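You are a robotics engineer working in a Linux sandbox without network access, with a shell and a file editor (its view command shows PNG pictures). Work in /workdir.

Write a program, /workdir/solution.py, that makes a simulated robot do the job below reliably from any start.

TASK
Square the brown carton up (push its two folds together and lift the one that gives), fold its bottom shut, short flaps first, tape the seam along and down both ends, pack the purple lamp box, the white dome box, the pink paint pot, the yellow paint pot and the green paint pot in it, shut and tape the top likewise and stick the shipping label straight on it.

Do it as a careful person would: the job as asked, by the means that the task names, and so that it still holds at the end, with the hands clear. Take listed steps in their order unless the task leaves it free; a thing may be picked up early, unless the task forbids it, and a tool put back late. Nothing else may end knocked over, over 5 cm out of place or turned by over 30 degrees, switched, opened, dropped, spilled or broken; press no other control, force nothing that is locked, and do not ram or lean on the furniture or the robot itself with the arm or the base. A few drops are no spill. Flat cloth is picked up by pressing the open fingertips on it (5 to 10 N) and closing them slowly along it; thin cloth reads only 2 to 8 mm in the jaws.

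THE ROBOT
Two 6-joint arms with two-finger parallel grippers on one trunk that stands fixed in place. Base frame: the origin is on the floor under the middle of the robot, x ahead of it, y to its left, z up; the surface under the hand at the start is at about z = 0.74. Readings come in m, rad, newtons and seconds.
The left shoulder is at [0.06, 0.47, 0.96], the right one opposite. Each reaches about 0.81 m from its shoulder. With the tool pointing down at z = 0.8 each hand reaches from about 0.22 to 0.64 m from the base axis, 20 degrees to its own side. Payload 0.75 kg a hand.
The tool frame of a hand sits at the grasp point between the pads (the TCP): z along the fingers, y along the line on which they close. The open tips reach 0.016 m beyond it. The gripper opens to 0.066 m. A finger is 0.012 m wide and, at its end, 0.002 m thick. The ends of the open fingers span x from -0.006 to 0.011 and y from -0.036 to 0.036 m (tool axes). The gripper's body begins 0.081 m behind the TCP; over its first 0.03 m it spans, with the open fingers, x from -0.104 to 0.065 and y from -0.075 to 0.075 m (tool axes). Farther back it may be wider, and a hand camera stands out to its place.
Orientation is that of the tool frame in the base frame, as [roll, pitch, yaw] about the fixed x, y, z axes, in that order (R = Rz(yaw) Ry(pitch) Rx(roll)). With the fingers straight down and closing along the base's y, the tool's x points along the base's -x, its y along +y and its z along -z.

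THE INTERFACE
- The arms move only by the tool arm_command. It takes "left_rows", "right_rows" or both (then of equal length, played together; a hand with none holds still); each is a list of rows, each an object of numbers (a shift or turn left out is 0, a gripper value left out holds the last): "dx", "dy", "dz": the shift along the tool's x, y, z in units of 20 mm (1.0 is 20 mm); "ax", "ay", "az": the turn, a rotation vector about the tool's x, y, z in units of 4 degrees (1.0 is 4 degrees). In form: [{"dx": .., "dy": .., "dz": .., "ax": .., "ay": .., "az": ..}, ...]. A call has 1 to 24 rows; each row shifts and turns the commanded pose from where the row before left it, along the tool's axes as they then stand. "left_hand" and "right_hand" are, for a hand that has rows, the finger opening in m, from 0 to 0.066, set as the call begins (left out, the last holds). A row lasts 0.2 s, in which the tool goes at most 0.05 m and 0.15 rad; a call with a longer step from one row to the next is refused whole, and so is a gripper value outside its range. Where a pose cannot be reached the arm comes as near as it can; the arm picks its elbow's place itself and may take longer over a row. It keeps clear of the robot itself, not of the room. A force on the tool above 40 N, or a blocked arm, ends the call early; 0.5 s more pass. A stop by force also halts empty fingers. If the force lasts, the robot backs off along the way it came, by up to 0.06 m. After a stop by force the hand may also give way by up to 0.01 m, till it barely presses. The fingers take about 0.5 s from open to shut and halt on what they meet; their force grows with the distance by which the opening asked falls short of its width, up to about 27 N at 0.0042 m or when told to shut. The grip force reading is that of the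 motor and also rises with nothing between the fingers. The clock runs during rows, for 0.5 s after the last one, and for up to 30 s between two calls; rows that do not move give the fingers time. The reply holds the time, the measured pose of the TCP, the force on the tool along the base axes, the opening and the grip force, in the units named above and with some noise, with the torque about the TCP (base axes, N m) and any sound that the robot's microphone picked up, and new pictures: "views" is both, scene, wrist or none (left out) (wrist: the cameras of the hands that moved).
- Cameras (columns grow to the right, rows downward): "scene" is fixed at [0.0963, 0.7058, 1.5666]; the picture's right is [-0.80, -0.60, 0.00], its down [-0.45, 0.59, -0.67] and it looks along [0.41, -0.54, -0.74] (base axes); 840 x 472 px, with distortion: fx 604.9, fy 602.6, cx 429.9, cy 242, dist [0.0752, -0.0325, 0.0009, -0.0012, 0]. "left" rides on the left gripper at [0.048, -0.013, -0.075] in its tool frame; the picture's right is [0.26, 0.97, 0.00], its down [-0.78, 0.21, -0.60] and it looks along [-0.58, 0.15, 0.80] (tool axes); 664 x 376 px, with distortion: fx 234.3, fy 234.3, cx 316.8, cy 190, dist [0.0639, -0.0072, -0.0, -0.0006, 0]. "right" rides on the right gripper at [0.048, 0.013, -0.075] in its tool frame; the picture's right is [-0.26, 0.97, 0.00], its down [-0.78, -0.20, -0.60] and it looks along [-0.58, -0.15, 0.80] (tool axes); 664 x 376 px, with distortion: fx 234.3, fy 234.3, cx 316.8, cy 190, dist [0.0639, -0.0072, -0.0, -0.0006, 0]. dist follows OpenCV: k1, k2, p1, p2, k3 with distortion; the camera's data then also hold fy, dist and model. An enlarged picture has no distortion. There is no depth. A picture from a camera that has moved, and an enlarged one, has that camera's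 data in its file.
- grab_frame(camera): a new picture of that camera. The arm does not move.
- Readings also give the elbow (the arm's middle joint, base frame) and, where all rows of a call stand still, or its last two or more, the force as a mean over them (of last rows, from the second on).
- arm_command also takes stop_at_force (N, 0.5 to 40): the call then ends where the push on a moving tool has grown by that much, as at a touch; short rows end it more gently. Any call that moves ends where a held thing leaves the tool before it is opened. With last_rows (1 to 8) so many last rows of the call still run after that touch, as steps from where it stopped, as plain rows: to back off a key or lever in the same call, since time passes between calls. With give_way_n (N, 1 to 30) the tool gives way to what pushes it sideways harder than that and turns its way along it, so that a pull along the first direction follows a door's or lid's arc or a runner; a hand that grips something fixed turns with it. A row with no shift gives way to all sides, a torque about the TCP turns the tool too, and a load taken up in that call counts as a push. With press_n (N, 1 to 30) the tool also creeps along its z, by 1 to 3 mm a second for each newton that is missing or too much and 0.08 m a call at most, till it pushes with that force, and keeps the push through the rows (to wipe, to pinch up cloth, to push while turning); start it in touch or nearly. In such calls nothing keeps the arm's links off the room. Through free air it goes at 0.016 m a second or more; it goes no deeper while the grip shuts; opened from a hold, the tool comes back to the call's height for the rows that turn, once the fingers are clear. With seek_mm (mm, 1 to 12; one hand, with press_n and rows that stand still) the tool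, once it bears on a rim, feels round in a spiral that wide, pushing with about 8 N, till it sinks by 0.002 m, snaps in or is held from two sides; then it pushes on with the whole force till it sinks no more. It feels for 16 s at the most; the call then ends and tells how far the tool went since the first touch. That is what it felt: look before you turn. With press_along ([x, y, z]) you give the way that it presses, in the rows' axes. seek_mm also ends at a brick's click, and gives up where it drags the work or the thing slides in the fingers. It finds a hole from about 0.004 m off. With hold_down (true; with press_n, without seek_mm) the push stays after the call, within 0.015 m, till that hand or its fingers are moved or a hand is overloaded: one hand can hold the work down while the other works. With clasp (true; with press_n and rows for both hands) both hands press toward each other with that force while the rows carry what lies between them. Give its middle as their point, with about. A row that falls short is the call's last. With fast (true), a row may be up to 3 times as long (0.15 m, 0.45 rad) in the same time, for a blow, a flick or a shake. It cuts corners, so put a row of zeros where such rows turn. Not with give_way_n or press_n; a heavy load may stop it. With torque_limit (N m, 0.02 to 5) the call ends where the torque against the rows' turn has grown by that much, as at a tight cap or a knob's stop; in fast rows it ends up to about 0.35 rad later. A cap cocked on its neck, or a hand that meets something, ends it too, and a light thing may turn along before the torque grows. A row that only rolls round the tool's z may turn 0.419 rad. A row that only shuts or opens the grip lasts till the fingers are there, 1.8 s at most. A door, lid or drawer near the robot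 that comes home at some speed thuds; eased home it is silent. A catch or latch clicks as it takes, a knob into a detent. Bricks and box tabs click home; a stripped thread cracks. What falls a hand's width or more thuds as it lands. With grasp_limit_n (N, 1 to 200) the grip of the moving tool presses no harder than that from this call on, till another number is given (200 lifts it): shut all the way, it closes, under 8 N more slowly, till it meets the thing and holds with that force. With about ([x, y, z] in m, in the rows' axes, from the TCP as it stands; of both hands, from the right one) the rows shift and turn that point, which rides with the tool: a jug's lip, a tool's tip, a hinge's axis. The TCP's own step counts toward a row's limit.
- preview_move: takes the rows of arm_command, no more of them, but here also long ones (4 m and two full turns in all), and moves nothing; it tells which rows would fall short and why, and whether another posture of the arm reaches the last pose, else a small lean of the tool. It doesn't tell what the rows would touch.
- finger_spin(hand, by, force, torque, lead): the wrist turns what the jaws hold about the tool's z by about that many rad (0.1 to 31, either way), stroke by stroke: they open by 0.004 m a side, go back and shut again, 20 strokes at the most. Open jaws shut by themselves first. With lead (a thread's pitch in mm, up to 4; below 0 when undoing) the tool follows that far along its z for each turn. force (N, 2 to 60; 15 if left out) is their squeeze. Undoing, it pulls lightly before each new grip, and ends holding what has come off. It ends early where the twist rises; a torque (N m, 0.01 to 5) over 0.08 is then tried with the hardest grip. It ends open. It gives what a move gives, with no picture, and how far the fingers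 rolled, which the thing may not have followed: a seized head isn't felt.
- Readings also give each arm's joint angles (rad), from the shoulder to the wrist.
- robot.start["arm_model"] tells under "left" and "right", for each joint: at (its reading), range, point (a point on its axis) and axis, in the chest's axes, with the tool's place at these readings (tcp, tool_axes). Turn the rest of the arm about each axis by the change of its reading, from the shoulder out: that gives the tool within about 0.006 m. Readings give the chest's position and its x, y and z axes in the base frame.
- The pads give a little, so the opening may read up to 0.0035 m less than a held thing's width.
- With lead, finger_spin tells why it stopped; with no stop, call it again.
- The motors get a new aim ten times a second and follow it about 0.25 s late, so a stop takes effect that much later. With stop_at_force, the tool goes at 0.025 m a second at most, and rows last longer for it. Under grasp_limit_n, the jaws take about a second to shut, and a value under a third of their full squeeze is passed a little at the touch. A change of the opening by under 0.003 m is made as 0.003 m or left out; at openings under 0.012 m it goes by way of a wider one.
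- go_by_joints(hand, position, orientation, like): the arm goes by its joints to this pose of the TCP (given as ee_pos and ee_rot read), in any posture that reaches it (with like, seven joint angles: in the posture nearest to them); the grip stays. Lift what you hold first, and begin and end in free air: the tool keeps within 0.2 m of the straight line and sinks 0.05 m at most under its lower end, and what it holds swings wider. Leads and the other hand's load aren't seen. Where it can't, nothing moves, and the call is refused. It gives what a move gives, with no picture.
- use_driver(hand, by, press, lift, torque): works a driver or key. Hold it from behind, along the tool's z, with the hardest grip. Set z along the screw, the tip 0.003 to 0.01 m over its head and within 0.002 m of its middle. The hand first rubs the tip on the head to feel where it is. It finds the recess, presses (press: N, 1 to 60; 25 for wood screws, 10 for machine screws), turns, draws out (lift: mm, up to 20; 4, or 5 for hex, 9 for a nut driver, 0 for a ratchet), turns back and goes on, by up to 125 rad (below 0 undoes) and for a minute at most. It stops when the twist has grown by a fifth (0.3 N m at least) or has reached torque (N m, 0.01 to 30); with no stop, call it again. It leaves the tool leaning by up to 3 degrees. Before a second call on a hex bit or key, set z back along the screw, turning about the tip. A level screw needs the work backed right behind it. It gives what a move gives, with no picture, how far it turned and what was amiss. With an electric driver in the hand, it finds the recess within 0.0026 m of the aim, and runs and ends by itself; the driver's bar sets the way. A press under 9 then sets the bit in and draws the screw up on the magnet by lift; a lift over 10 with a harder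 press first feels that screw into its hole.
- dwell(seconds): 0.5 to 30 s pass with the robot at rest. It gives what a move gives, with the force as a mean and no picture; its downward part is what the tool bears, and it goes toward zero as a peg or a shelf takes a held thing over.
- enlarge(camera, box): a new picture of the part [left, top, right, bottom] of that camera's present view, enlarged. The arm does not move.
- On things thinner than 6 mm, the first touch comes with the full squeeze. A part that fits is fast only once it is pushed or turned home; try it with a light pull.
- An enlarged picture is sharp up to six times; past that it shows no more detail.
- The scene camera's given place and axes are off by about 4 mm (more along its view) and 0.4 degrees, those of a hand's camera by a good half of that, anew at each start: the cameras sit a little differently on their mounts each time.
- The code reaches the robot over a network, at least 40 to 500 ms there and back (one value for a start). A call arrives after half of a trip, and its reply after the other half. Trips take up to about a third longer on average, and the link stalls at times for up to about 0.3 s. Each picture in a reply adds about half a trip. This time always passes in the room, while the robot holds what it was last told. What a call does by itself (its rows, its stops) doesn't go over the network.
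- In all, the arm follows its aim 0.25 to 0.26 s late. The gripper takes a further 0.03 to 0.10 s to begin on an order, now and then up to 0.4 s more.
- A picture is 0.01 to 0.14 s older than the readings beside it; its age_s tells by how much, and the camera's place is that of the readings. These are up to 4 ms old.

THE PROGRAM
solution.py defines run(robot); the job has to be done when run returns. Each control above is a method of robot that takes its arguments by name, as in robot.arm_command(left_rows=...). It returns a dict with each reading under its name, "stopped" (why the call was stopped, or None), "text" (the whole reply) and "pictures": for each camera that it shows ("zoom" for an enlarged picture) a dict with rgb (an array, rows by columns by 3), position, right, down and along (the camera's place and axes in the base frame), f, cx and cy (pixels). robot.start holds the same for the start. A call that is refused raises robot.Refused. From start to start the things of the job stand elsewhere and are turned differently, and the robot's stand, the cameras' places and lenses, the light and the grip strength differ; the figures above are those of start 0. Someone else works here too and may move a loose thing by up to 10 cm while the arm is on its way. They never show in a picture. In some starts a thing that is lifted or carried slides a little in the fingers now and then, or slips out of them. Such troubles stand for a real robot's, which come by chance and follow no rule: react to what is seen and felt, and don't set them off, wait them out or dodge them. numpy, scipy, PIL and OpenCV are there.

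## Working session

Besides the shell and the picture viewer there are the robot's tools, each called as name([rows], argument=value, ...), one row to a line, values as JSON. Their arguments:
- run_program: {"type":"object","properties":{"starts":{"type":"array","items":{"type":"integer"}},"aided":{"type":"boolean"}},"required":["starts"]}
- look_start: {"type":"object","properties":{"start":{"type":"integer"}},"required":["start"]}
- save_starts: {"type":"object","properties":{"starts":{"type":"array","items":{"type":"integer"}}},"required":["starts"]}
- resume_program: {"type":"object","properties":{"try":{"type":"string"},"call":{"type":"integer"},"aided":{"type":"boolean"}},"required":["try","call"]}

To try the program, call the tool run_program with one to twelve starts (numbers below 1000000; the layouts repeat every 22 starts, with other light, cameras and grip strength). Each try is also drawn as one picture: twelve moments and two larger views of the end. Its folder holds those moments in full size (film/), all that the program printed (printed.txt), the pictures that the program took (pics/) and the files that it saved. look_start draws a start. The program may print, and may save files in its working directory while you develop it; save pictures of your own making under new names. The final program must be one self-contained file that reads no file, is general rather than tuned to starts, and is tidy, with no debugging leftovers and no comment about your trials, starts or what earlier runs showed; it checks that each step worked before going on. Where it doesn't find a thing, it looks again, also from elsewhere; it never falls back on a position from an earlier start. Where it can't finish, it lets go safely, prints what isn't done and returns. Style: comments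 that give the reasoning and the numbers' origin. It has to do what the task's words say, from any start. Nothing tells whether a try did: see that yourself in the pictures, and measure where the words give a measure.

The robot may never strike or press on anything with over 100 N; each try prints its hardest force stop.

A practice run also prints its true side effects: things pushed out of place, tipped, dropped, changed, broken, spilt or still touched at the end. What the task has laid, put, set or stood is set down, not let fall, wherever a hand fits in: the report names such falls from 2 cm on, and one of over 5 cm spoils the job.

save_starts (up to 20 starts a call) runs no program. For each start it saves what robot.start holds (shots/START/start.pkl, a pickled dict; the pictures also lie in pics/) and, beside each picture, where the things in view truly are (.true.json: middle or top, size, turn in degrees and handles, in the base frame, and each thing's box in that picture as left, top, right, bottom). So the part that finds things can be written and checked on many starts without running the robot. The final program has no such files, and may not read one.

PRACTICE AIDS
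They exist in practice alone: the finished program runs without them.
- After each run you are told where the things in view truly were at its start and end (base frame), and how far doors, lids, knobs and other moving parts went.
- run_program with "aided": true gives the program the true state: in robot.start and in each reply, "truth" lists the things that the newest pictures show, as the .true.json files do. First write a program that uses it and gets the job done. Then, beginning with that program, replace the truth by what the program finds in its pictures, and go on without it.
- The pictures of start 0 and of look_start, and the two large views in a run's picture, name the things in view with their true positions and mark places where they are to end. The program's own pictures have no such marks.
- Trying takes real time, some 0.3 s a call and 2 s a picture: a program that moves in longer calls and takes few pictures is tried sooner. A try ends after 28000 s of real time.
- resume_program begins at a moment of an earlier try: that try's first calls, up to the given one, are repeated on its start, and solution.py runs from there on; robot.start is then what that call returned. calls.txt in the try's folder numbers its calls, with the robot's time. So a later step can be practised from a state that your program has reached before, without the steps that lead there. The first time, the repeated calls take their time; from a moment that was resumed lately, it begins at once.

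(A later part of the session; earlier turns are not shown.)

```bash
cd /workdir; cat src/l_tape.py; cat src/k_flaps.py
```

```text
# ------------------------------------------------------------------- taping

# Parts of the gun's outline that the right camera sees while holding it: the handle's end and sides and
# the hub's rim, each with the width over which it is sampled, and its weight.
HUB = circle(35, 9.3, 26, 35.5, np.arange(110, 251, 8))
GUN_MARKS = [(np.array([(-0.151, y, 0.016, -1, 0, 0, 0) for y in np.linspace(-0.024, -0.011, 6)]), 0.004, 1),
             (np.array([(x, y, 0.014, 0, k, 0, 0) for x in (-0.14, -0.12, -0.1) for y, k in ((-0.0285, -1), (-0.006, 1))]), 0.002, 0.5),
             (HUB, 0.0015, 1)]
HANDLE = rectangle((-151, -30), (-28.5, -6), 16, 38)
RIM = vec(0.140, -0.062, -0.029)         # where the roller's rim meets the table as the gun is rolled up
# A stop is the roller's x and z over the deck, the gun's pitch, and the push along x and z. The first one is
# off the far wall, as low as the roll stays clear of the table; the tape's free end hangs 15 mm lower still.
START = (-0.158, -0.036, -152, 0, 0)


class Taping(Folding):

    def gun_on_deck(self, x, z, pitch):
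        """The gun's pose with its roller's axis at x, z of the deck and its nose `pitch` degrees up."""
        R = turn(Y, pitch) @ np.c_[-X, Z, Y]
        return self.carton.deck * Pose(np.stack(np.broadcast_arrays(x, 0 * x, z), -1) - R @ ROLLER, R)

    def gun_track(self, stops, q):
        """Joint angles that lead the roller from stop to stop, and the push at each."""
        stops, track = np.array(stops, float), []
        fine = np.concatenate([stops[:1]] + [
            np.linspace(a, b, int(np.max(np.abs(b - a)[:3] / (0.012, 0.012, 5))) + 2)[1:] for a, b in zip(stops, stops[1:])])
        for x, z, pitch in fine[:, :3]:
            q = self.right.solve(self.gun_on_deck(x, z, pitch) * self.gun_held.inv(), q)
            track.append(q)
        return np.array(track), fine[:, 3:] @ self.carton.deck.R.T[[0, 2]]

    def gun_sweep(self, stops, q):
        return self.sweep("right", self.gun_track(stops, q)[0][::-3], 0.022, placed(self.gun_held, GUN))

    def pry(self):
        """How many degrees the gun is levered round between the pads, which forces them apart. They are 12.5 mm wide."""
        opening = self.opening("right")
        self.handle_width = min(self.handle_width, opening)
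        angle = np.degrees(np.arccos(self.handle_width / np.hypot(opening, 0.0125)) - np.arctan2(0.0125, opening))
        return angle if angle > 2.5 else 0.0

    def roll(self, stops, speed=0.03):
        """Lead the roller on through stops. Tells where it then is on the deck."""
        track, pushes = self.gun_track([self.stop] + stops, self.right.q)
        self.heard, self.stop = "", stops[-1]
        self.move(right=[self.right.pressing(q, push, self.gun_held(ROLLER)) for q, push in zip(track, pushes)][1:],
                  speed=speed, spin=15, hold=1)
        roll(self, np.round(self.stop, 3))
        self.holds("right", "gun")
        # The near wall levers the gun's nose down in the jaws; the top and the far wall lever it up.
        if any(self.stop[3:]):
            self.levered = -1 if self.stop[3] < 0 else 1
        self.hold_gun(self.gun_seat * Pose().turned(Z, self.levered * self.pry(), GUN_PINCH))
        return (self.carton.deck.inv() * self.at("right") * self.gun_held)(ROLLER)

    def hold_gun(self, pose):
        self.gun_held = pose
        self.right.load, self.right.weight = placed(pose, GUN), (4.3, pose((0.015, -0.003, -0.002)))

    def see_gun(self):
        """Find how the gun has drooped and slid in the jaws, by its red hub and the far end of its handle."""
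        self.holds("right", "gun")
        view = self.look("right")
        droop, slide, aside, sense = grid(np.arange(-12, 48), np.arange(-7, 8) * 0.002, np.arange(-2, 3) * 0.0015, [-1, 1])
        seats = GUN_GRIP.inv() * Pose(np.outer(slide, X)).turned(Y, droop, GUN_PINCH)
        poses = seats * Pose().turned(Z, sense * self.pry(), GUN_PINCH)
        image, seen = likeness(view, "gun"), self.at("right") * poses * Pose(np.outer(aside, Y))
        fits = sum(weight * contrast(view, [image], outline, seen, width) for outline, width, weight in GUN_MARKS)
        best = fits.argmax()
        log("see gun", round(fits[best], 2), droop[best], slide[best], aside[best], sense[best] * self.pry())
        # A true fit scores 1 to 2, a false one up to 0.7.
        if fits[best] > 0.9:
            self.gun_seat, self.levered = seats[best], sense[best]
            self.hold_gun(poses[best])
        else:
            # If it has slid far, only its handle is left in the picture, which tells just how far.
            droop, slide, angle = grid(np.arange(-12, 48, 4), np.arange(-0.012, 0.11, 0.004), np.arange(-24, 25, 3))
            seen = self.at("right") * GUN_GRIP.inv() * Pose(np.outer(slide, X)).turned(Y, droop, GUN_PINCH).turned(Z, angle, GUN_PINCH)
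            fits = sum(contrast(view, [image], HANDLE[HANDLE[:, 3] == facing], seen, 0.004) for facing in (-1, 0))
            log("slid", fits.max(), slide[fits.argmax()])
            if fits.max() > 1 and slide[fits.argmax()] > 0.016:
                self.gun_seat = GUN_GRIP.inv() * Pose(X * slide[fits.argmax()])
                self.hold_gun(self.gun_seat)
        self.held("right", "gun", "seen")

    def plan_gun(self, gun, without=()):
        """The posture over the lying gun, and the hand's poses on it and as it is rolled up on edge.

        Lifted flat, the gun would twist in all but the strongest grip; so its roller stays on the table meanwhile."""
        # The wrist stays bent upward, as in taping. For that the forearm's roll has to be off its stop, so the fingers come aslant.
        slant, swing = grid(np.arange(0, 26), np.arange(0.3, -1.3, -0.15))
        # The shoulder cannot lift the gun further out than 0.55 m, so it is drawn in meanwhile.
        draw, grip = np.clip(np.linalg.norm((gun.p - SHOULDER["right"])[:2]) - 0.5, 0, 0.08), self.gun_held.inv()
        on = gun * Pose().turned(X, slant, GUN_PINCH) * grip
        rolled = [gun * Pose(np.outer((angle / 70) ** 2, -X * draw)) * Pose().turned(X, angle, RIM).turned(Y, angle ** 2 / 330, RIM)
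                  .turned(Z, swing * (angle - slant), RIM) * grip for angle in np.maximum(slant, np.c_[[0, 25, 40, 55, 70]])]
        steps, room = stack([on * Pose(-Z * 0.08), on, *rolled, rolled[-1].shifted(Z * 0.05)]), self.obstacles("right", ["gun", *without])[1:]
        bare, laden = (self.gaps("right", room, 0.04, load) for load in ((), placed(self.gun_held, GUN)))

        def cost(q, k):
            return np.where(q[:, 4] < 0, crowding(bare(q)) + (k > 2 and crowding(laden(q), -0.01)), np.inf)
        i, track, _ = best_track(self.right, steps, cost, slant + 2 * abs(swing))
        log("gun", slant[i], swing[i], round(_, 1), track[1], track[-1])
        return track, [steps[i, k] for k in range(1, len(track))]

    def take_gun(self):
        arm, planned, self.gun_held = self.right, self.things["gun"], GUN_GRIP.inv()
        track, way = self.plan_gun(planned)
        self.go("right", track[0], 0.05)
        take = self.see_thing("gun", "right") * way[0]
        # The fingers come down well behind the roll, and from there its hub shows just how far to go on.
        back = planned.R @ (-0.008 * X)
        self.move(right=[take.shifted(back) * Pose(-Z * 0.05), take.shifted(back)], speed=0.08)
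        self.settle("right")
        view, shifts = self.look("right"), np.stack(grid(np.arange(-16, 17) * 0.0005, np.arange(-8, 9) * 0.001, [0]), -1)
        fits = contrast(view, [likeness(view, "gun")], HUB, self.things["gun"] * Pose(shifts), 0.001)
        log("hub", fits.max(), shifts[fits.argmax()])
        if fits.max() < 0.25:
            raise Trouble("the gun was moved")
        gun = self.things["gun"] * Pose(shifts[fits.argmax()])
        way = [gun * planned.inv() * pose for pose in way]
        self.move(right=way[0], speed=0.03)
        self.settle("right")
        self.grip("right", 0.0)
        self.move(right=way[1], speed=0.02)
        self.holds("right", "gun")
        self.held("right", "gun", "gripped")
        self.taken = (self.things.pop("gun"), track[0], track[1])
        if not self.gun_home or (self.gun_home.gap(gun)[0] > 0.04 and "gun" not in self.fallen):
            self.gun_home = gun
        arm.carried, arm.trim = "gun", np.zeros(6)
        self.gun_seat, self.levered, self.handle_width = self.gun_held, -1, 0.0222
        self.hold_gun(self.gun_seat)
        self.move(right=way[2:], speed=0.06, spin=25)

    def put_gun_back(self):
        arm = self.right
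        self.see_gun()
        self.go("right", self.plan_gun(self.gun_home)[0][-1])
        self.holds("right", "gun")
        # Once the table bears its roller, a gun that was levered round squares itself in the jaws again.
        self.hold_gun(self.gun_seat)
        way = self.plan_gun(self.gun_home)[1]
        self.move(right=way[-2:0:-1], speed=0.06, spin=25)
        self.held("right", "gun", "down")
        arm.unload()
        self.things["gun"], self.gun_held = self.gun_home, GUN_GRIP.inv()
        self.move(right=way[0], speed=0.02, widths={"right": self.opening("right") + 0.008})
        self.grip("right", 0.05)
        self.move(right=way[0] * Pose(-Z * 0.07), speed=0.08)
        self.things["gun"] = find_thing("gun", [self.look("right")], self.gun_home) or self.gun_home
        log("gun home", self.gun_home.gap(self.things["gun"]))
        if self.gun_astray():
            self.fallen.add("gun")

    def gun_astray(self):
        """Whether it lies well over half of the allowed 5 cm or 30 degrees from its place."""
        distance, angle = self.gun_home.gap(self.things["gun"])
        return distance > 0.03 or angle > 18

    def start_strip(self):
        """Press the roller on the far wall till the tape is heard to run off. Tells the wall's place and the push."""
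        self.stop = START
        self.save("pre")
        self.roll([START])
        for k, force in enumerate((5, 7, 9, 11)):
            x = self.roll([(-0.136, START[1] + 0.002 * k + dz, START[2], force, 0) for dz in (0, 0.004)])[0]
            if "rip" in self.heard:
                return np.clip(x, -0.142, -0.13), force
        self.roll([START])
        raise Trouble("the tape does not take")

    def run_tape(self, stops, speed=0.03):
        """Roll on with the tape stuck down. It tears where the roller goes far without pressing it on."""
        place = self.roll(stops, speed)
        if "snap" in self.heard:
            raise Trouble("the tape tore")
        return place

    def lay_tail(self, z):
        """Take the roller round the near corner and down the wall. Tells the place that it was last aimed at."""
        # It has to come at the wall below the corner, or it rides up over it.
        high = self.run_tape([(0.128, z + 0.002, -62, 0, 0), (0.146, 0.008, -42, 0, 0), (0.148, -0.014, -27, 0, 0)])[2] + 0.014
        x, z = 0.139, -0.014 - np.clip(high, -0.006, 0.015)
        self.save("air")
        # The hand has to stay above the platform, so the wall has a long lever on the gun, and a weak grip gives way.
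        # It grows firmer as it does so: the hand turns on after the gun until the push holds.
        for _ in range(9):
            before = x, self.pry()
            x = np.clip(self.run_tape([(x, z, -27, -6, 0)])[0], 0.126, 0.155)
            if abs(x - before[0]) < 0.003 and self.pry() - before[1] < 1.5:
                break
        self.run_tape([(x, z - 0.016, -27, -6, 0)])
        self.run_tape([(x, -0.046, -27, -6, 0)])
        return x, -0.046

    def cut_strip(self, x, z):
        """Tip the gun forward on the near wall till its blade is heard to part the tape."""
        for force in (3.5, 6):
            for pitch in (44, 52, 58, 64):
                a = np.radians(pitch)
                self.roll([(x + max(0, 0.025 * np.sin(a) - 0.011 * np.cos(a) - 0.012), z, -pitch, -force, 0)])
                if "snap" in self.heard:
                    self.roll([(x + 0.035, z + 0.01, -pitch, 0, 0)])
                    return
            self.roll([(x, z, -27, -6, 0)])
        raise Trouble("the tape was not cut")

    def lay_strip(self):
        """Lay one strip from down the far end, along the seam, to down the near end, and cut it."""
        middle = (-0.03, 0.012, -90, 0, 0)
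        first = [START, (-0.136, -0.007, -157, 0, 0), (-0.124, 0.02, -130, 0, 0), (-0.105, 0.012, -105, 0, 0), middle]
        second = [middle, (0.116, 0.012, -76, 0, 0), (0.146, 0.008, -42, 0, 0),
                  (0.136, -0.014, -27, 0, 0), (0.136, -0.046, -27, 0, 0), (0.15, -0.046, -60, 0, 0)]
        q = min(postures("right", self.gun_on_deck(np.array(START[0]), *START[1:3]) * GUN_GRIP), key=lambda q: q[4])
        self.hold_down("left", [(x, 0, 0) for x in (0.05, 0.065, 0.08, 0.095)], OPEN, 18, self.gun_sweep(first, q), 0.075)
        self.note("hold")
        self.take_gun()
        self.go("right", self.gun_track([np.add(START, (-0.005, 0.05, 0, 0, 0))], q)[0][0])
        self.see_gun()
        distance, angle = self.gun_seat.gap(GUN_GRIP.inv())
        if distance > 0.025 or angle > 10:
            raise Trouble("the gun has shifted in the jaws")
        self.move(right=self.gun_track(first + second, q)[0][0], speed=0.06)
        x, force = self.start_strip()
        self.run_tape([(x, -0.007, -157, force, 0), (x, 0.008, -145, 5, 0)])
        self.run_tape([(x + 0.012, 0.021, -128, 0, 0), (x + 0.028, 0.019, -108, 0, 0)])
        z = np.clip(self.run_tape([(x + 0.034, 0.012, -98, 0, -10)])[2], 0.008, 0.014)
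        self.run_tape([(-0.06, z, -90, 0, -10), (-0.03, z, -90, 0, -10)], 0.04)
        # The strip holds the flaps by now, so the left hand can step aside and only keep the carton from sliding.
        self.let_go("left")
        self.hold_down("left", [(x, y, 0) for x in (0.02, 0.05, 0.08) for y in (-0.052, -0.064)], 0.0, 16,
                       self.gun_sweep(second, self.right.q), 0.03, loose=False)
        self.note("hold2")
        self.save("hop")
        self.run_tape([(0.03, z, -86, 0, -10), (0.07, z, -82, 0, -10)], 0.04)
        self.run_tape([(0.116, z, -76, 0, -9)], 0.04)
        self.cut_strip(*self.lay_tail(z))

    def tape(self):
        flaps = [(wall, self.carton.end_up) for wall in LONG_WALLS]
        # A trouble after the cut calls for no second strip.
        if not self.strip_laid:
            try:
                self.plan_gun(self.things["gun"])
            except NoRoom:            # goods may stand in the way of the hand
                self.clear(WORK_SPACE + self.sweep("right", self.plan_gun(self.things["gun"], ITEMS)[0], 0.05, placed(self.gun_held, GUN)))
                self.park("right")
            try:
                self.lay_strip()
            except Trouble:
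                self.carton = self.carton.folded(dict.fromkeys(flaps, 53))
                raise
            self.strip_laid = True
            self.move(right=self.right.aim.shifted(Z * 0.07), speed=0.08)
            self.let_go("left")
            self.park("left")
            self.put_gun_back()
        if self.gun_astray() and self.tries < 4:
            self.take_gun()
            self.put_gun_back()
        self.park("right")
        # Loose flaps spring back to 53 degrees. Shut ones hardly show in the outline, and may read as low as 69.
        self.carton = self.carton.folded(dict.fromkeys(flaps, 80))
        self.see_carton()
        self.strip_laid = False
        if min(self.long_flaps()) < 63:
            raise Trouble("the tape does not hold the flaps")
        self.carton = self.carton.folded(dict.fromkeys(flaps, 90))
        self.carton.opened = SQUARE


# ---------------------------------------------------------------- the flaps

class Folding(Turning):

    def flap_track(self, hand, wall, opposite, angles, radius, opening):
        """Joint angles with which the fingertips push a flap through these angles; open ones both bear on it at first."""
        end, sense, stages = self.carton.end_up, np.sign(angles[-1] - angles[0]), []
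        inward = self.carton.wall(wall)[0].R[:, 1]
        other_half = Slab(Pose(self.carton.deck.p + inward * 0.2 + Z * 0.1, axes_zy(Z, inward)), (0.15, 0.2, 0.25))
        room, to_other = self.obstacles(hand, ["carton"], other_arm=False), self.gaps(hand, [other_half], opening)
        entry = [(angles[0], 0.03, 0.015)] if sense > 0 else [(angles[0], 0.018, 0.05), (angles[0], 0.018, 0)]
        for angle, off, up in entry + [(angle, 0, 0) for angle in angles]:
            carton = self.carton.folded({(wall, end): angle, (opposite, end): angle})
            frame, _ = carton.flap(wall, end)
            # Where the tips cannot get at the flap's face, the fingers' flank may push its edge.
            flank = angle < -10 if sense > 0 else angle > -40
            push, R = sense * frame.R[:, 1], carton.deck.R @ leanings()
            if opening and angle < 50:
                skew, lean, roll = grid([-15, 0, 15], np.arange(-60, 61, 5) + angle, [-90, 90])
                R = frame.R @ turn(Y, skew) @ turn(X, lean) @ DOWN @ turn(Z, roll)
            R = R[R[..., 2] @ push > (-0.3 if flank else 0.35)]
            slabs = carton.slabs()
            own = [slab for slab in slabs if slab.name in ((wall, end), (wall, 0))]
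            to_own = self.gaps(hand, own, opening, tips=2)
            to_rest = self.gaps(hand, room + [slab for slab in slabs if slab not in own], opening)
            least = (0.004 if up else -0.002) if off else -0.016 if flank else -0.0025
            stages.append((touching(frame((0, -sense * (BOARD / 2 + off), radius + up)), push, R, opening), 0.5 * (1 - R[..., 2] @ push),
                           lambda q, a=to_own, b=to_rest, least=least:
                           crowding(a(q), least, max(least, -0.003) + 0.006) / 4 + crowding(b(q), 0.003)
                           + crowding(to_other(q), 0.008, 0.016)))
        track, _ = best_chain(self.arms[hand], stages)
        log("flap", hand, wall, round(_, 2), [np.round(self.carton.deck.R.T @ forward(hand, q).R[:, 2], 1).tolist() for q in track])
        return track

    def push_flaps(self, walls, angles, radius, rest, force=0.0, openings=(0.0, 0.0)):
        """Fold two facing flaps together, so that their pushes cancel, and let their creases set."""
        end, sense = self.carton.end_up, np.sign(angles[-1] - angles[0])
        walls = dict(zip(HANDS, sorted(walls, key=lambda name: -self.carton.wall(name)[0].p[1])))
        tracks = {hand: self.flap_track(hand, walls[hand], walls[OTHER[hand]], angles, radius, opening) for hand, opening in zip(HANDS, openings)}
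        for hand, opening in zip(HANDS, openings):
            self.go(hand, tracks[hand][0], opening)
        self.confirm_carton()
        poses = {hand: [forward(hand, q) for q in track] for hand, track in tracks.items()}
        self.carton = self.carton.folded({(wall, end): 0.7 * rest for wall in walls.values()})        # a guess, should this fail
        self.move(poses["left"][1:], poses["right"][1:], speed=0.06, spin=25)
        # The creases hold the soft arms back, so these lean on harder till the tips are there.
        pushes = {hand: sense * self.carton.folded({(wall, end): angles[-1]}).flap(wall, end)[0].R[:, 1] for hand, wall in walls.items()}
        forces = dict.fromkeys(HANDS, 0.0)
        for _ in range(4):
            lags = {hand: (poses[hand][-1](TIP) - self.at(hand)(TIP)) @ pushes[hand] for hand in HANDS}
            log("lags", np.round([lag * 1000 for lag in lags.values()], 1), np.round(list(forces.values()), 1))
            if max(lags.values()) < 0.002 or max(forces.values()) >= force:
                break
            forces = {hand: np.clip(forces[hand] + lags[hand] * 600, 0, force) for hand in HANDS}
            self.move(*(self.arms[hand].pressing(tracks[hand][-1], forces[hand] * pushes[hand]) for hand in HANDS), speed=0.03, hold=1)
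        self.note("pushed")
        self.call("dwell", seconds=15)
        # The hands go back the same way until the flaps have left them, and then up.
        back = [i - len(angles) for i, angle in enumerate(angles) if sense * (angle - rest) > -30][::-1][1:]
        self.move(*([poses[hand][i] for i in back] + [poses[hand][back[-1]].shifted(Z * 0.04)] for hand in HANDS), speed=0.06, spin=25)
        self.carton = self.carton.folded({(wall, end): rest for wall in walls.values()})
        # A crease alone leaves the tips 5 to 9 mm short, and less than 2 mm once they lean on it.
        if max(lags.values()) > (0.008 if force else 0.015):
            raise Trouble("a flap does not give")

    def long_flaps(self):
        return [self.carton.flaps[wall, self.carton.end_up] for wall in LONG_WALLS]

    def splay(self):
        """Bend the long flaps outward, since a hand does not fit between them."""
        if max(self.long_flaps()) > -30:
            # The fingers are open, for between two single tips the light carton would swing round.
            self.push_flaps(LONG_WALLS, (0, -20, -40, -60, -78), 0.062, -44, openings=(OPEN, OPEN))
            self.look_round()
        if max(self.long_flaps()) > -30:
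            raise Trouble("a long flap still stands up")

    def fold_short_flaps(self):
        # Between two single tips an open tube may shear shut, so for that the left fingers are spread.
        self.push_flaps(SHORT_WALLS, (-5, 20, 45, 70, 90, 110, 125, 140, 150), 0.05, 90, 14, (0.0 if self.carton.shut else 0.04, 0.0))

    def fold_long_flaps(self):
        splayed = min(self.long_flaps())
        self.push_flaps(LONG_WALLS, (*np.arange(splayed - 5, -14, 15), -5, 20, 45, 70, 97), 0.06, 53)
```

```bash
cd /workdir; cat src/b_rig.py; cat src/h_carry.py
```

```text
# ------------------------------------------------------------------ motion

# A moving joint trails its aim by its friction, and sags under its load; both were measured from
# the readings of slow moves (degrees, and degrees per N m of weight's torque).
FRICTION = np.radians(vec(0.20, 0.65, 0.35, 0.20, 0.27, 0.20))
FRICTION_BY_LOAD = np.radians(vec(0, 0.075, 0.03, 0, 0, 0))
SAG = np.radians(vec(0, 0.21, 0.07, 0.3, 0.3, 0))
GIVE = np.radians(vec(0.3, 0.21, 0.09, 0.3, 0.3, 4.5))       # how far a joint yields to 1 N m from outside
OPEN = 0.066
TIP = vec(0.0045, 0, 0.016)       # midway between the fingertips, in the tool's frame
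DOWN = axes_zy(-Z, Y)


class Arm:
    """One arm. Poses and joint angles here are the true ones: the readings plus `offset`."""

    def __init__(self, hand):
        self.hand = hand
        self.offset = np.zeros(6)     # true joint angles less their readings
        self.mount = Pose()           # the hand camera's true place, in its given frame
        self.q = None                 # joint angles last aimed at
        self.drive = np.zeros(6)      # which way each joint was last driven, from -1 to 1
        self.trim = np.zeros(6)       # further lead, learnt from the readings while settling
        self.sent = None              # the pose that the robot holds as its command
        self.width = OPEN
        self.unload()

    def unload(self):
        self.carried = None           # the name of what it carries
        self.load = []                # the boxes of that, in the tool's frame
        self.weight = (0.0, TIP)      # its weight (N), and where that acts

    @property
    def aim(self):
        return forward(self.hand, self.q)

    def slack(self, q):
        """How far (rad) the joints are from their stops; a straight elbow counts as a stop."""
        read = q - self.offset
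        return min(np.min(read - JOINT_MIN), np.min(JOINT_MAX - read), read[2] - 0.25)

    def bend(self, q):
        return q[4] - self.offset[4]

    def solve(self, pose, near=None):
        q = nearest_posture(self.hand, pose, self.q if near is None else near)
        if q is None or self.slack(q) < 0.02:
            raise Trouble(f"the {self.hand} hand cannot reach {np.round(pose.p, 3)}")
        return q

    def pressing(self, q, force, point=TIP):
        """The angles to aim at so that, held at q by what it touches, the tool exerts this force."""
        return q + GIVE * force_torque(self.hand, q, force, point)

    def command(self, q):
        """The pose to command so that the arm comes to the joint angles q."""
        # A joint's lead swings over within a tenth of a degree of travel the other way.
        self.drive = np.clip(self.drive + (q - self.q) / np.radians(0.1), -1, 1)
        self.q = q
        own, carried = gravity_torque(self.hand, q), force_torque(self.hand, q, -Z * self.weight[0], self.weight[1])
        lead = self.drive * (FRICTION + FRICTION_BY_LOAD * np.abs(own + carried)) - SAG * own - GIVE * carried + self.trim
        read = np.clip(q - self.offset + lead, JOINT_MIN + 0.005, JOINT_MAX - 0.005)
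        read[2] = max(read[2], 0.21)
        return as_read(self.hand, read)

    def row(self, q):
        """The row of arm_command that leads on to q (its units are 20 mm and 4 degrees)."""
        target = self.command(q)
        # A swing of the lead can overrun a row's limit (50 mm, 8.6 degrees); the next row makes it up.
        excess = max(np.array(self.sent.gap(target)) / (0.049, 8.4))
        if excess > 1:
            target = self.sent.toward(target, 1 / excess)
        step, self.sent = self.sent.inv() * target, target
        values = np.r_[step.p / 0.02, np.degrees(rotvec(step.R)) / 4]
        return dict(zip(("dx", "dy", "dz", "ax", "ay", "az"), map(float, values)))


class Rig:
    """Both arms and the cameras, with the errors of their readings taken out."""

    def __init__(self, robot):
        self.robot = robot
        self.arms = {hand: Arm(hand) for hand in HANDS}
        self.left, self.right = self.arms["left"], self.arms["right"]
        self.scene = View(robot.start["pictures"]["scene"])
        self.scene_fix = Pose()       # the scene camera's true place, in its given frame
        self.reply = robot.start
        self.heard = ""               # the sounds since this was last emptied
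        for arm in self.arms.values():
            arm.q = self.joints(arm.hand)
            arm.width = self.reply[arm.hand + "_width"]

    def call(self, name, **arguments):
        try:
            reply = getattr(self.robot, name)(**arguments)
        except self.robot.Refused as refusal:
            raise NoWay(f"the robot refused a call ({refusal})") from None
        if "left_ee_pos" in reply:
            self.reply = reply
        self.heard += "".join(line for line in reply.get("text", "").splitlines() if line.startswith("heard"))
        return reply

    def read_joints(self, hand):
        return np.array(self.reply[hand + "_joint angles"], float)[[0, 1, 3, 4, 5, 6]]

    def joints(self, hand):
        return self.read_joints(hand) + self.arms[hand].offset

    def at(self, hand):
        """Where the tool truly is."""
        return forward(hand, self.joints(hand))

    def opening(self, hand):
        return self.reply[hand + "_width"]

    def jump(self, hand, q):
        """Go by joints. This also makes the robot's command known exactly, which rows never do."""
        arm = self.arms[hand]
        before, target = arm.q, arm.command(q)
        try:
            reply = self.call("go_by_joints", hand=hand, position=target.p.tolist(), like=np.insert(q - arm.offset, 2, 0.0).tolist(),
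                              orientation=Rotation.from_matrix(target.R).as_euler("xyz").tolist())
        except NoWay:
            arm.q = before
            raise
        arm.sent = target
        return reply

    def play(self, tracks, widths=None, **arguments):
        """Run lists of joint angles, one entry to a row of 0.2 s, for one hand or both."""
        for hand, track in tracks.items():
            arm = self.arms[hand]
            arguments[hand + "_rows"] = [arm.row(q) for q in track]
            if widths and widths.get(hand) is not None:
                arm.width = arguments[hand + "_hand"] = float(widths[hand])
        reply = self.call("arm_command", **arguments)
        if reply["stopped"] or "out of reach" in reply["text"]:
            self.after_stop(reply)
        return reply

    def after_stop(self, reply):
        """A stop leaves both hands commanded to wherever they are, also one that was only pressing on something."""
        for hand, arm in self.arms.items():
            arm.q, arm.trim = self.joints(hand), np.zeros(6)
            self.jump(hand, arm.q)
        raise Trouble(f"a move was stopped ({reply['stopped'] or 'out of reach'})")

    def travel(self, hand, way, **options):
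        """Go through postures by the joints. Rows cannot pass a straight wrist, so go_by_joints does that part."""
        arm = self.arms[hand]
        for q in way:
            if arm.bend(arm.q) * arm.bend(q) > 0:
                self.move(**{hand: q}, **options)
            else:
                self.jump(hand, q)

    def move(self, left=None, right=None, speed=0.15, spin=35, hold=0, widths=None, by_joints=False, **options):
        """Take the hands through poses, in step with each other, easing in and out.

        speed is in m/s and spin in degrees/s. Between poses the tool goes straight, or with
        by_joints the joints do; then joint angles may be given in place of poses."""
        ways = {hand: way if isinstance(way, list) else [way]
                for hand, way in zip(HANDS, (left, right)) if way is not None}
        legs = max([len(way) for way in ways.values()], default=1)
        for hand in widths or {}:
            ways.setdefault(hand, [self.arms[hand].q])
        fine = {hand: self.trace(hand, way + way[-1:] * (legs - len(way)), by_joints) for hand, way in ways.items()}
        # The time for each fine step is set by whichever hand, or joint, needs longest for it.
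        steps = np.full(len(next(iter(fine.values()))) - 1, 1e-6)
        for hand, track in fine.items():
            poses = [forward(hand, q) for q in track]
            gaps = np.array([a.gap(b) for a, b in zip(poses, poses[1:])])
            swing = np.degrees(np.abs(np.diff(track, axis=0)).max(1))
            steps = np.max([steps, gaps[:, 0] / speed, gaps[:, 1] / spin, swing / (1.5 * spin)], axis=0)
        clock = np.r_[0, np.cumsum(steps)]
        # An abrupt start or stop makes the soft joints overshoot, and a load slip. The arms stop after each call.
        ramp = 1 + int(max(self.arms[hand].weight[0] for hand in ways))
        calls = int(np.ceil(clock[-1] / 0.2 / (22 - ramp)))
        rising = np.arange(1, np.ceil(clock[-1] / 0.2 / calls) + ramp + 1) / (ramp + 1)
        pace = np.minimum(1, np.minimum(rising, rising[::-1]))
        for k in range(calls):
            last = k == calls - 1
            times = (k + np.r_[np.cumsum(pace) / pace.sum(), np.ones(hold * last)]) / calls * clock[-1]
            reply = self.play({hand: np.array([np.interp(times, clock, joint) for joint in track.T]).T for hand, track in fine.items()},
                              widths, **(options if last else {}))
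        return reply

    def trace(self, hand, way, by_joints, pieces=16):
        """Joint angles in fine steps along a way, from the present aim on."""
        arm = self.arms[hand]
        track = [arm.q]
        for goal in way:
            begin = track[-1]
            shares = np.arange(1, pieces + 1) / pieces
            if by_joints or not isinstance(goal, Pose):
                end = arm.solve(goal, begin) if isinstance(goal, Pose) else goal
                track += [begin + (end - begin) * t for t in shares]
                continue
            for t in shares:
                track.append(arm.solve(forward(hand, begin).toward(goal, t), track[-1]))
                if np.abs(track[-1] - track[-2]).max() > 1.2:
                    raise Trouble(f"the {hand} wrist would have to flip on its way")
        return np.array(track)

    def grip(self, hand, width, **options):
        self.play({hand: [self.arms[hand].q] * 3}, {hand: width}, **options)
        return self.opening(hand)

    def look(self, camera, around=None):
        """A new picture; with points `around`, the scene camera's is enlarged to just hold them."""
        if around is None:
            return self.view(camera, self.call("grab_frame", camera=camera)["pictures"][camera])
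        uv = self.scene.project(around, self.scene.given * self.scene_fix)
        box = np.r_[np.maximum(uv.min(0), 0), np.minimum(uv.max(0), self.scene.size - 1)]
        return self.view(camera, self.call("enlarge", camera=camera, box=[int(v) for v in box])["pictures"]["zoom"])

    def view(self, camera, picture):
        """A picture just taken, with the true place of its camera and the arms as they stand in it."""
        view = View(picture)
        view.camera, view.read = camera, {hand: self.read_joints(hand) for hand in HANDS}
        view.opening = {hand: self.opening(hand) for hand in HANDS}
        if camera != "scene":
            view.given = as_read(camera, view.read[camera]).inv() * view.given
        self.place(view)
        return view

    def place(self, view):
        arm = self.arms.get(view.camera)
        view.pose = forward(arm.hand, view.read[arm.hand] + arm.offset) * view.given * arm.mount if arm else view.given * self.scene_fix


# ------------------------------------------------------- moving the goods

WORK_SPACE = [block((200, 640), (-220, 250), (740, 800))]
# For each of the goods its place on the carton's floor and where it comes down (mm, along and across
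# the seam), and its turn. They keep to the middle, since the short flaps swing far down while they are creased.
SLOTS = {"lamp": ((-35, -32), (-31, -20), 90), "dome": ((19, -59), (25, -47), 0), "pink": ((-23, 62), (-23, 53), 0),
         "yellow": ((15, -9), (22, 1), 0), "green": ((23, 38), (31, 46), 0)}
FLOOR = 2 * BOARD - 2 * DECK      # the inside of the bottom, from the deck
WIDTHS = {"gun": 0.023, **{name: SIZES[name][1] / 1000 for name in ITEMS}}
GRIP_DEPTH = 0.013                # the fingertips go this far below a thing's top; higher up the fingers are thick


def room_round(name, poses, others):
    """How near a thing would come to a shape, at each of these poses."""
    parts = Shape.of(PARTS[name])
    return Shape(poses[:, None](parts.p), poses.R[:, None] @ parts.R, parts.half).gaps(others, 0.06)


class Carrying(Cell):

    def plan_carry(self, name, goals, price, way_down, leans):
        """The best hand, opening and grip to move a thing to one of these poses, and the tracks at both ends.

        With way_down it comes down at that point, and slides on from there."""
        width, height = np.array(SIZES[name][1:]) / 1000
        spins = Pose(R=turn(Z, np.arange(0, 360, SYMMETRY[name])))
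        which, spin = grid(np.arange(len(goals.p)), np.arange(len(spins.p)))
        picks, places, found = self.things[name] * spins, goals[which] * spins[spin], []
        aside = 0 if way_down is None else way_down - places.p
        for hand in HANDS:
            arm, others = self.arms[hand], self.obstacles(hand, [name, "contents"], other_arm=False)
            fingers, body = (self.gaps(hand, others, width + 0.006, tips=tips) for tips in (0, len(FINGER)))
            # What is packed already just slides aside, so the fingers may brush it.
            goods = self.gaps(hand, self.room + self.contents(), width + 0.006)
            for lean, play in zip(*grid(leans, [0.02, 0.01])):
                # Leaning fingers reach a little past the middle, so that their pads bear on a round thing too.
                R, opening = turn(Y, lean) @ DOWN, min(width + play, OPEN)
                grip = tip_at(vec(0.005 * R[0, 2], 0, height / 2 - GRIP_DEPTH), R)
                take, put, empty = picks * grip, places * grip, self.gaps(hand, others, opening, tips=1)
                try:
                    _, pick, one = best_track(arm, stack([take.shifted(Z * 0.06), take]), lambda q, k: crowding(empty(q), 0.001, 0.012),
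                                              2 * np.abs(take.R[:, 2, 1]))
                    _, place, two = best_track(arm, stack([put.shifted(aside + Z * up) for up in (self.headroom(), 0.04, 0)] + [put]),
                                               lambda q, k: crowding(fingers(q), -0.005, 0.004) / 3 + crowding(body(q), 0.002, 0.016)
                                               + crowding(goods(q), -0.014, 0.004), np.asarray(price)[which], near=pick[1])
                    found.append((one + two + (lean / 30) ** 2 - 200 * play, hand, opening, grip, pick, place))
                    log("  carry", name, hand, lean, round(one, 2), round(two, 2))
                except Trouble:
                    pass
        if not found:
            raise NoRoom(f"neither hand can move the {name}")
        return min(found, key=lambda f: f[0])[1:]

    def headroom(self):
        return 0.14 if self.carton.stands else 0.06

    def has(self, hand, name):
        """Whether the jaws stand at this thing's width. The pads give by up to 3.5 mm, and the gun may lever them apart."""
        return -0.006 < self.opening(hand) - WIDTHS[name] < (0.016 if name == "gun" else 0.004)

    def holds(self, hand, name):
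        if not self.has(hand, name):
            raise Trouble(f"the {name} is not in the {hand} hand as it should be")

    def pick_up(self, hand, name, opening, grip, track):
        arm = self.arms[hand]
        self.go(hand, track[0], opening)
        take = self.see_thing(name, hand) * forward(hand, track[1])
        self.move(**{hand: take}, speed=0.08)
        self.settle(hand)
        self.grip(hand, 0.0)
        self.held(hand, name, "gripped")
        self.holds(hand, name)
        if not tipped(self.things[name]):
            self.see_thing(name, hand, in_jaws=True)
        self.taken = self.things.pop(name), arm.solve(take.shifted(Z * 0.06)), arm.q
        arm.carried, arm.load, arm.weight = name, placed(grip.inv(), PARTS[name]), (0.6, TIP)
        self.move(**{hand: take.shifted(Z * 0.06)}, speed=0.1)
        self.held(hand, name, "lifted")
        self.holds(hand, name)

    def set_down(self, hand, place, above, on, aside=np.zeros(3)):
        """Bring what the hand carries to its place; it comes down `aside` of that, and slides into it."""
        arm, goal = self.arms[hand], forward(hand, on)
        name = arm.carried
        self.go(hand, above)
        self.held(hand, name, "over")
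        self.holds(hand, name)
        self.move(**{hand: goal.shifted(aside + Z * 0.045)}, speed=0.1)
        self.settle(hand)
        self.move(**{hand: [goal.shifted(aside + Z * 0.007), goal.shifted(Z * 0.004), goal]}, speed=0.04)
        # The joints' friction leaves the hand a little short.
        self.move(**{hand: goal.shifted(np.clip(goal.p - self.at(hand).p, -0.005, 0.005))}, speed=0.03)
        self.held(hand, name, "placed")
        log("placed high", name, round((self.at(hand).p[2] - goal.p[2]) * 1000, 1))
        self.holds(hand, name)
        # Fingers that rest on a neighbour keep a thing up to 15 mm high; on top of one, it is 30 mm or more.
        if self.at(hand).p[2] - goal.p[2] > 0.018:
            self.move(**{hand: [goal.shifted(aside + Z * 0.05), forward(hand, above)]}, speed=0.08)
            raise Trouble(f"the {name} came down on something")
        self.things[name] = place
        arm.unload()
        self.grip(hand, WIDTHS[name] + 0.007)
        self.move(**{hand: [goal.shifted(Z * 0.05), forward(hand, above)]}, speed=0.1)

    def carry(self, name, goals, price, leans, way_down=None):
        """Move a thing to the best of these poses. Tells which hand did it."""
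        hand, opening, grip, pick, place = self.plan_carry(name, goals, price, way_down, leans)
        self.park(OTHER[hand])
        self.pick_up(hand, name, opening, grip, pick)
        beside, on = forward(hand, place[-2]), forward(hand, place[-1])
        self.set_down(hand, on * grip.inv(), place[0], place[-1], beside.p - on.p)
        return hand

    def clear(self, space):
        """Set aside those of the goods that stand in this space, and stand up any that lie on their side."""
        space = Shape.of([slab for slab in space if slab.corners()[:, 2].min() < TABLE + 0.06])
        for name in sorted(set(ITEMS) - set(self.packed), key=lambda name: -abs(self.things[name].p[1])):
            here = self.things[name]
            if room_round(name, here[None], space)[0] > 0.012 and not tipped(here):
                continue
            x, y, yaw = grid(np.arange(self.edge + 0.03, 0.62, 0.015), np.arange(0.2, 0.56, 0.015) * np.sign(here.p[1]),
                             np.arange(0, SYMMETRY[name], 30))
            spots = Pose(np.c_[x, y, 0 * x + TABLE + HEIGHTS[name]], turn(Z, yaw))
            half = np.abs(spots.R[:, 0]) @ SIZES[name] / 2000
            others = Shape.of(self.obstacles("left", (name, "carton"), other_arm=False)[1:])
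            price = (crowding(room_round(name, spots, space), 0.015, 0.03) + crowding(room_round(name, spots, others), 0.015, 0.055) / 3
                     + 4 * np.linalg.norm(spots.p - here.p, axis=1) + crowding(x - half - self.edge, 0, 0.03) / 6)
            best = np.argsort(price)[:40:4]
            log("clear", name, here.p, spots.p[best[0]], price[best[0]])
            # A pot that lies is taken with the fingers leaning one way and set down with them leaning the other.
            # For that its lid has to face the robot; if it does not, the pot is turned round first.
            if tipped(here) and here.R[0, 2] > -0.3:
                self.carry(name, Pose(spots.p[best] + Z * 0.003, turn(Y, [-90] * len(best))), price[best], (-90, -75, 75, 90))
            self.carry(name, spots[best], price[best], np.outer([-1, 1], [30, 45, 60]).ravel() if tipped(here) else (-20, 0, 20))

    def pack(self, name):
        if name in self.packed:       # it slipped out of the hand over the carton
            return
        (*places, yaw), deck = SLOTS[name], self.carton.deck
        slot, way_down = np.c_[np.array(places) / 1000, [FLOOR + HEIGHTS[name]] * 2]
        # What is packed already may have come to lie in the way down, which is then shifted clear of it.
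        shifts = np.stack(grid(np.arange(-6, 7) * 0.002, np.arange(-3, 4) * 0.002, [0]), -1)
        others = Shape.of(self.contents() + [slab for slab in self.carton.slabs() if slab.name[1] == 0])
        gaps = np.minimum(room_round(name, deck * Pose(way_down + shifts, turn(Z, yaw)), others), 0.007 + 0.003 * self.tries)
        way_down = way_down + shifts[np.argmax(gaps - 0.3 * np.linalg.norm(shifts, axis=1))]
        log("way down", name, way_down)
        # If the hand cannot get as far as the slot, the thing stays nearer to where it comes down.
        goals = deck * Pose(np.linspace(slot, way_down, 3), turn(Z, yaw))
        hand = self.carry(name, goals, (0, 3, 6), range(-45, 46, 5), deck(way_down))
        self.packed[name] = deck.inv() * self.things.pop(name)
        self.see_goods(hand)

    def see_goods(self, hand):
        """Look straight down into the carton, past the open fingers, and measure what is in it."""
        deck = self.carton.deck
        height, roll = grid([0.2, 0.23], np.arange(0, 360, 15))
        poses = deck * Pose(np.outer(height, Z), turn(Z, roll) @ DOWN @ turn(Y, 14)) * Pose(-CAMERA)
        gaps = self.gaps(hand, self.obstacles(hand), OPEN)
        self.go(hand, best_track(self.arms[hand], poses[:, None], lambda q, k: crowding(gaps(q)), near=self.arms[hand].q)[1][0], OPEN)
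        view = self.look(hand)
        for name, pose in self.packed.items():
            seen = find_thing(name, [view], deck * pose)
            if seen and seen.gap(deck * pose)[0] < 0.03:
                self.packed[name] = deck.inv() * seen
            self.saw_packed(name, seen)

    def outer_edge(self, name):
        """How far from the middle a packed thing reaches along the seam."""
        pose, size = self.packed[name], np.array(SIZES[name]) / 1000
        return abs(pose.p[0]) + (size[0] if name in POTS else np.abs(pose.R[0]) @ size) / 2

    def jut(self, name):
        """How far a packed thing stands in the arc that a short flap's edge sweeps. It may stand on a bottom flap."""
        drop = HALF_SHORT_WALL - DECK - FLOOR - BOARD - SIZES[name][2] / 1000
        return self.outer_edge(name) - LONG / 2 + np.sqrt(FLAP ** 2 - drop ** 2)

    def tuck(self, name):
        """Rake a packed thing toward the middle with the shut fingers."""
        (x, y, _), deck, way = self.packed[name].p, self.carton.deck, self.jut(name) + 0.003
        out, rim = np.sign(x) * deck.R[:, 0], deck((np.sign(x) * self.outer_edge(name), y, FLOOR + SIZES[name][2] / 1000))
        R, tips = deck.R @ leanings(50, 5), np.concatenate([block(x, (-thick, thick), z).corners() for x, thick, z in FINGER[:3]])
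        tips = (tips - TIP) @ np.swapaxes(R, 1, 2) - Z * GRIP_DEPTH
        touch = tip_at(rim - Z * GRIP_DEPTH - np.outer(np.where(tips[..., 2] < 0.002, tips @ out, 0).min(1), out), R)
        steps = stack([touch.shifted(out * off + Z * up) for off, up in ((0, 0.1), (0.009, 0.03), (0.009, 0), (-way, 0))])
        found = []
        for hand in HANDS:
            gaps = self.gaps(hand, self.room + self.carton.slabs(), 0.0)
            with suppress(Trouble):
                _, track, cost = best_track(self.arms[hand], steps, lambda q, k: crowding(gaps(q), 0.0, 0.012), 10 * (1 + R[:, 2, 2]))
                found.append((cost, track, hand))
        if not found:
            raise NoRoom(f"the {name} cannot be reached in the carton")
        _, track, hand = min(found, key=lambda f: f[0])
        log("tuck", name, way, hand, _)
        poses = [forward(hand, q) for q in track]
        self.park(OTHER[hand])
        self.go(hand, track[0], 0.0)
        for pose, speed in zip(poses[1:], (0.1, 0.04, 0.02)):
            self.move(**{hand: pose}, speed=speed)
            self.settle(hand)
        self.move(**{hand: [poses[3].shifted(out * 0.005), poses[1], poses[0]]}, speed=0.08)
        self.packed[name] = self.packed[name].shifted(-np.sign(x) * way * X)

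    def make_way(self):
        """See that the goods leave the short flaps room, by a little more than a measurement errs."""
        for _ in range(5):
            self.see_goods("left")
            name = max(self.packed, key=self.jut)
            if self.jut(name) < -0.0015:
                return
            self.tuck(name)
            self.look_round()
```

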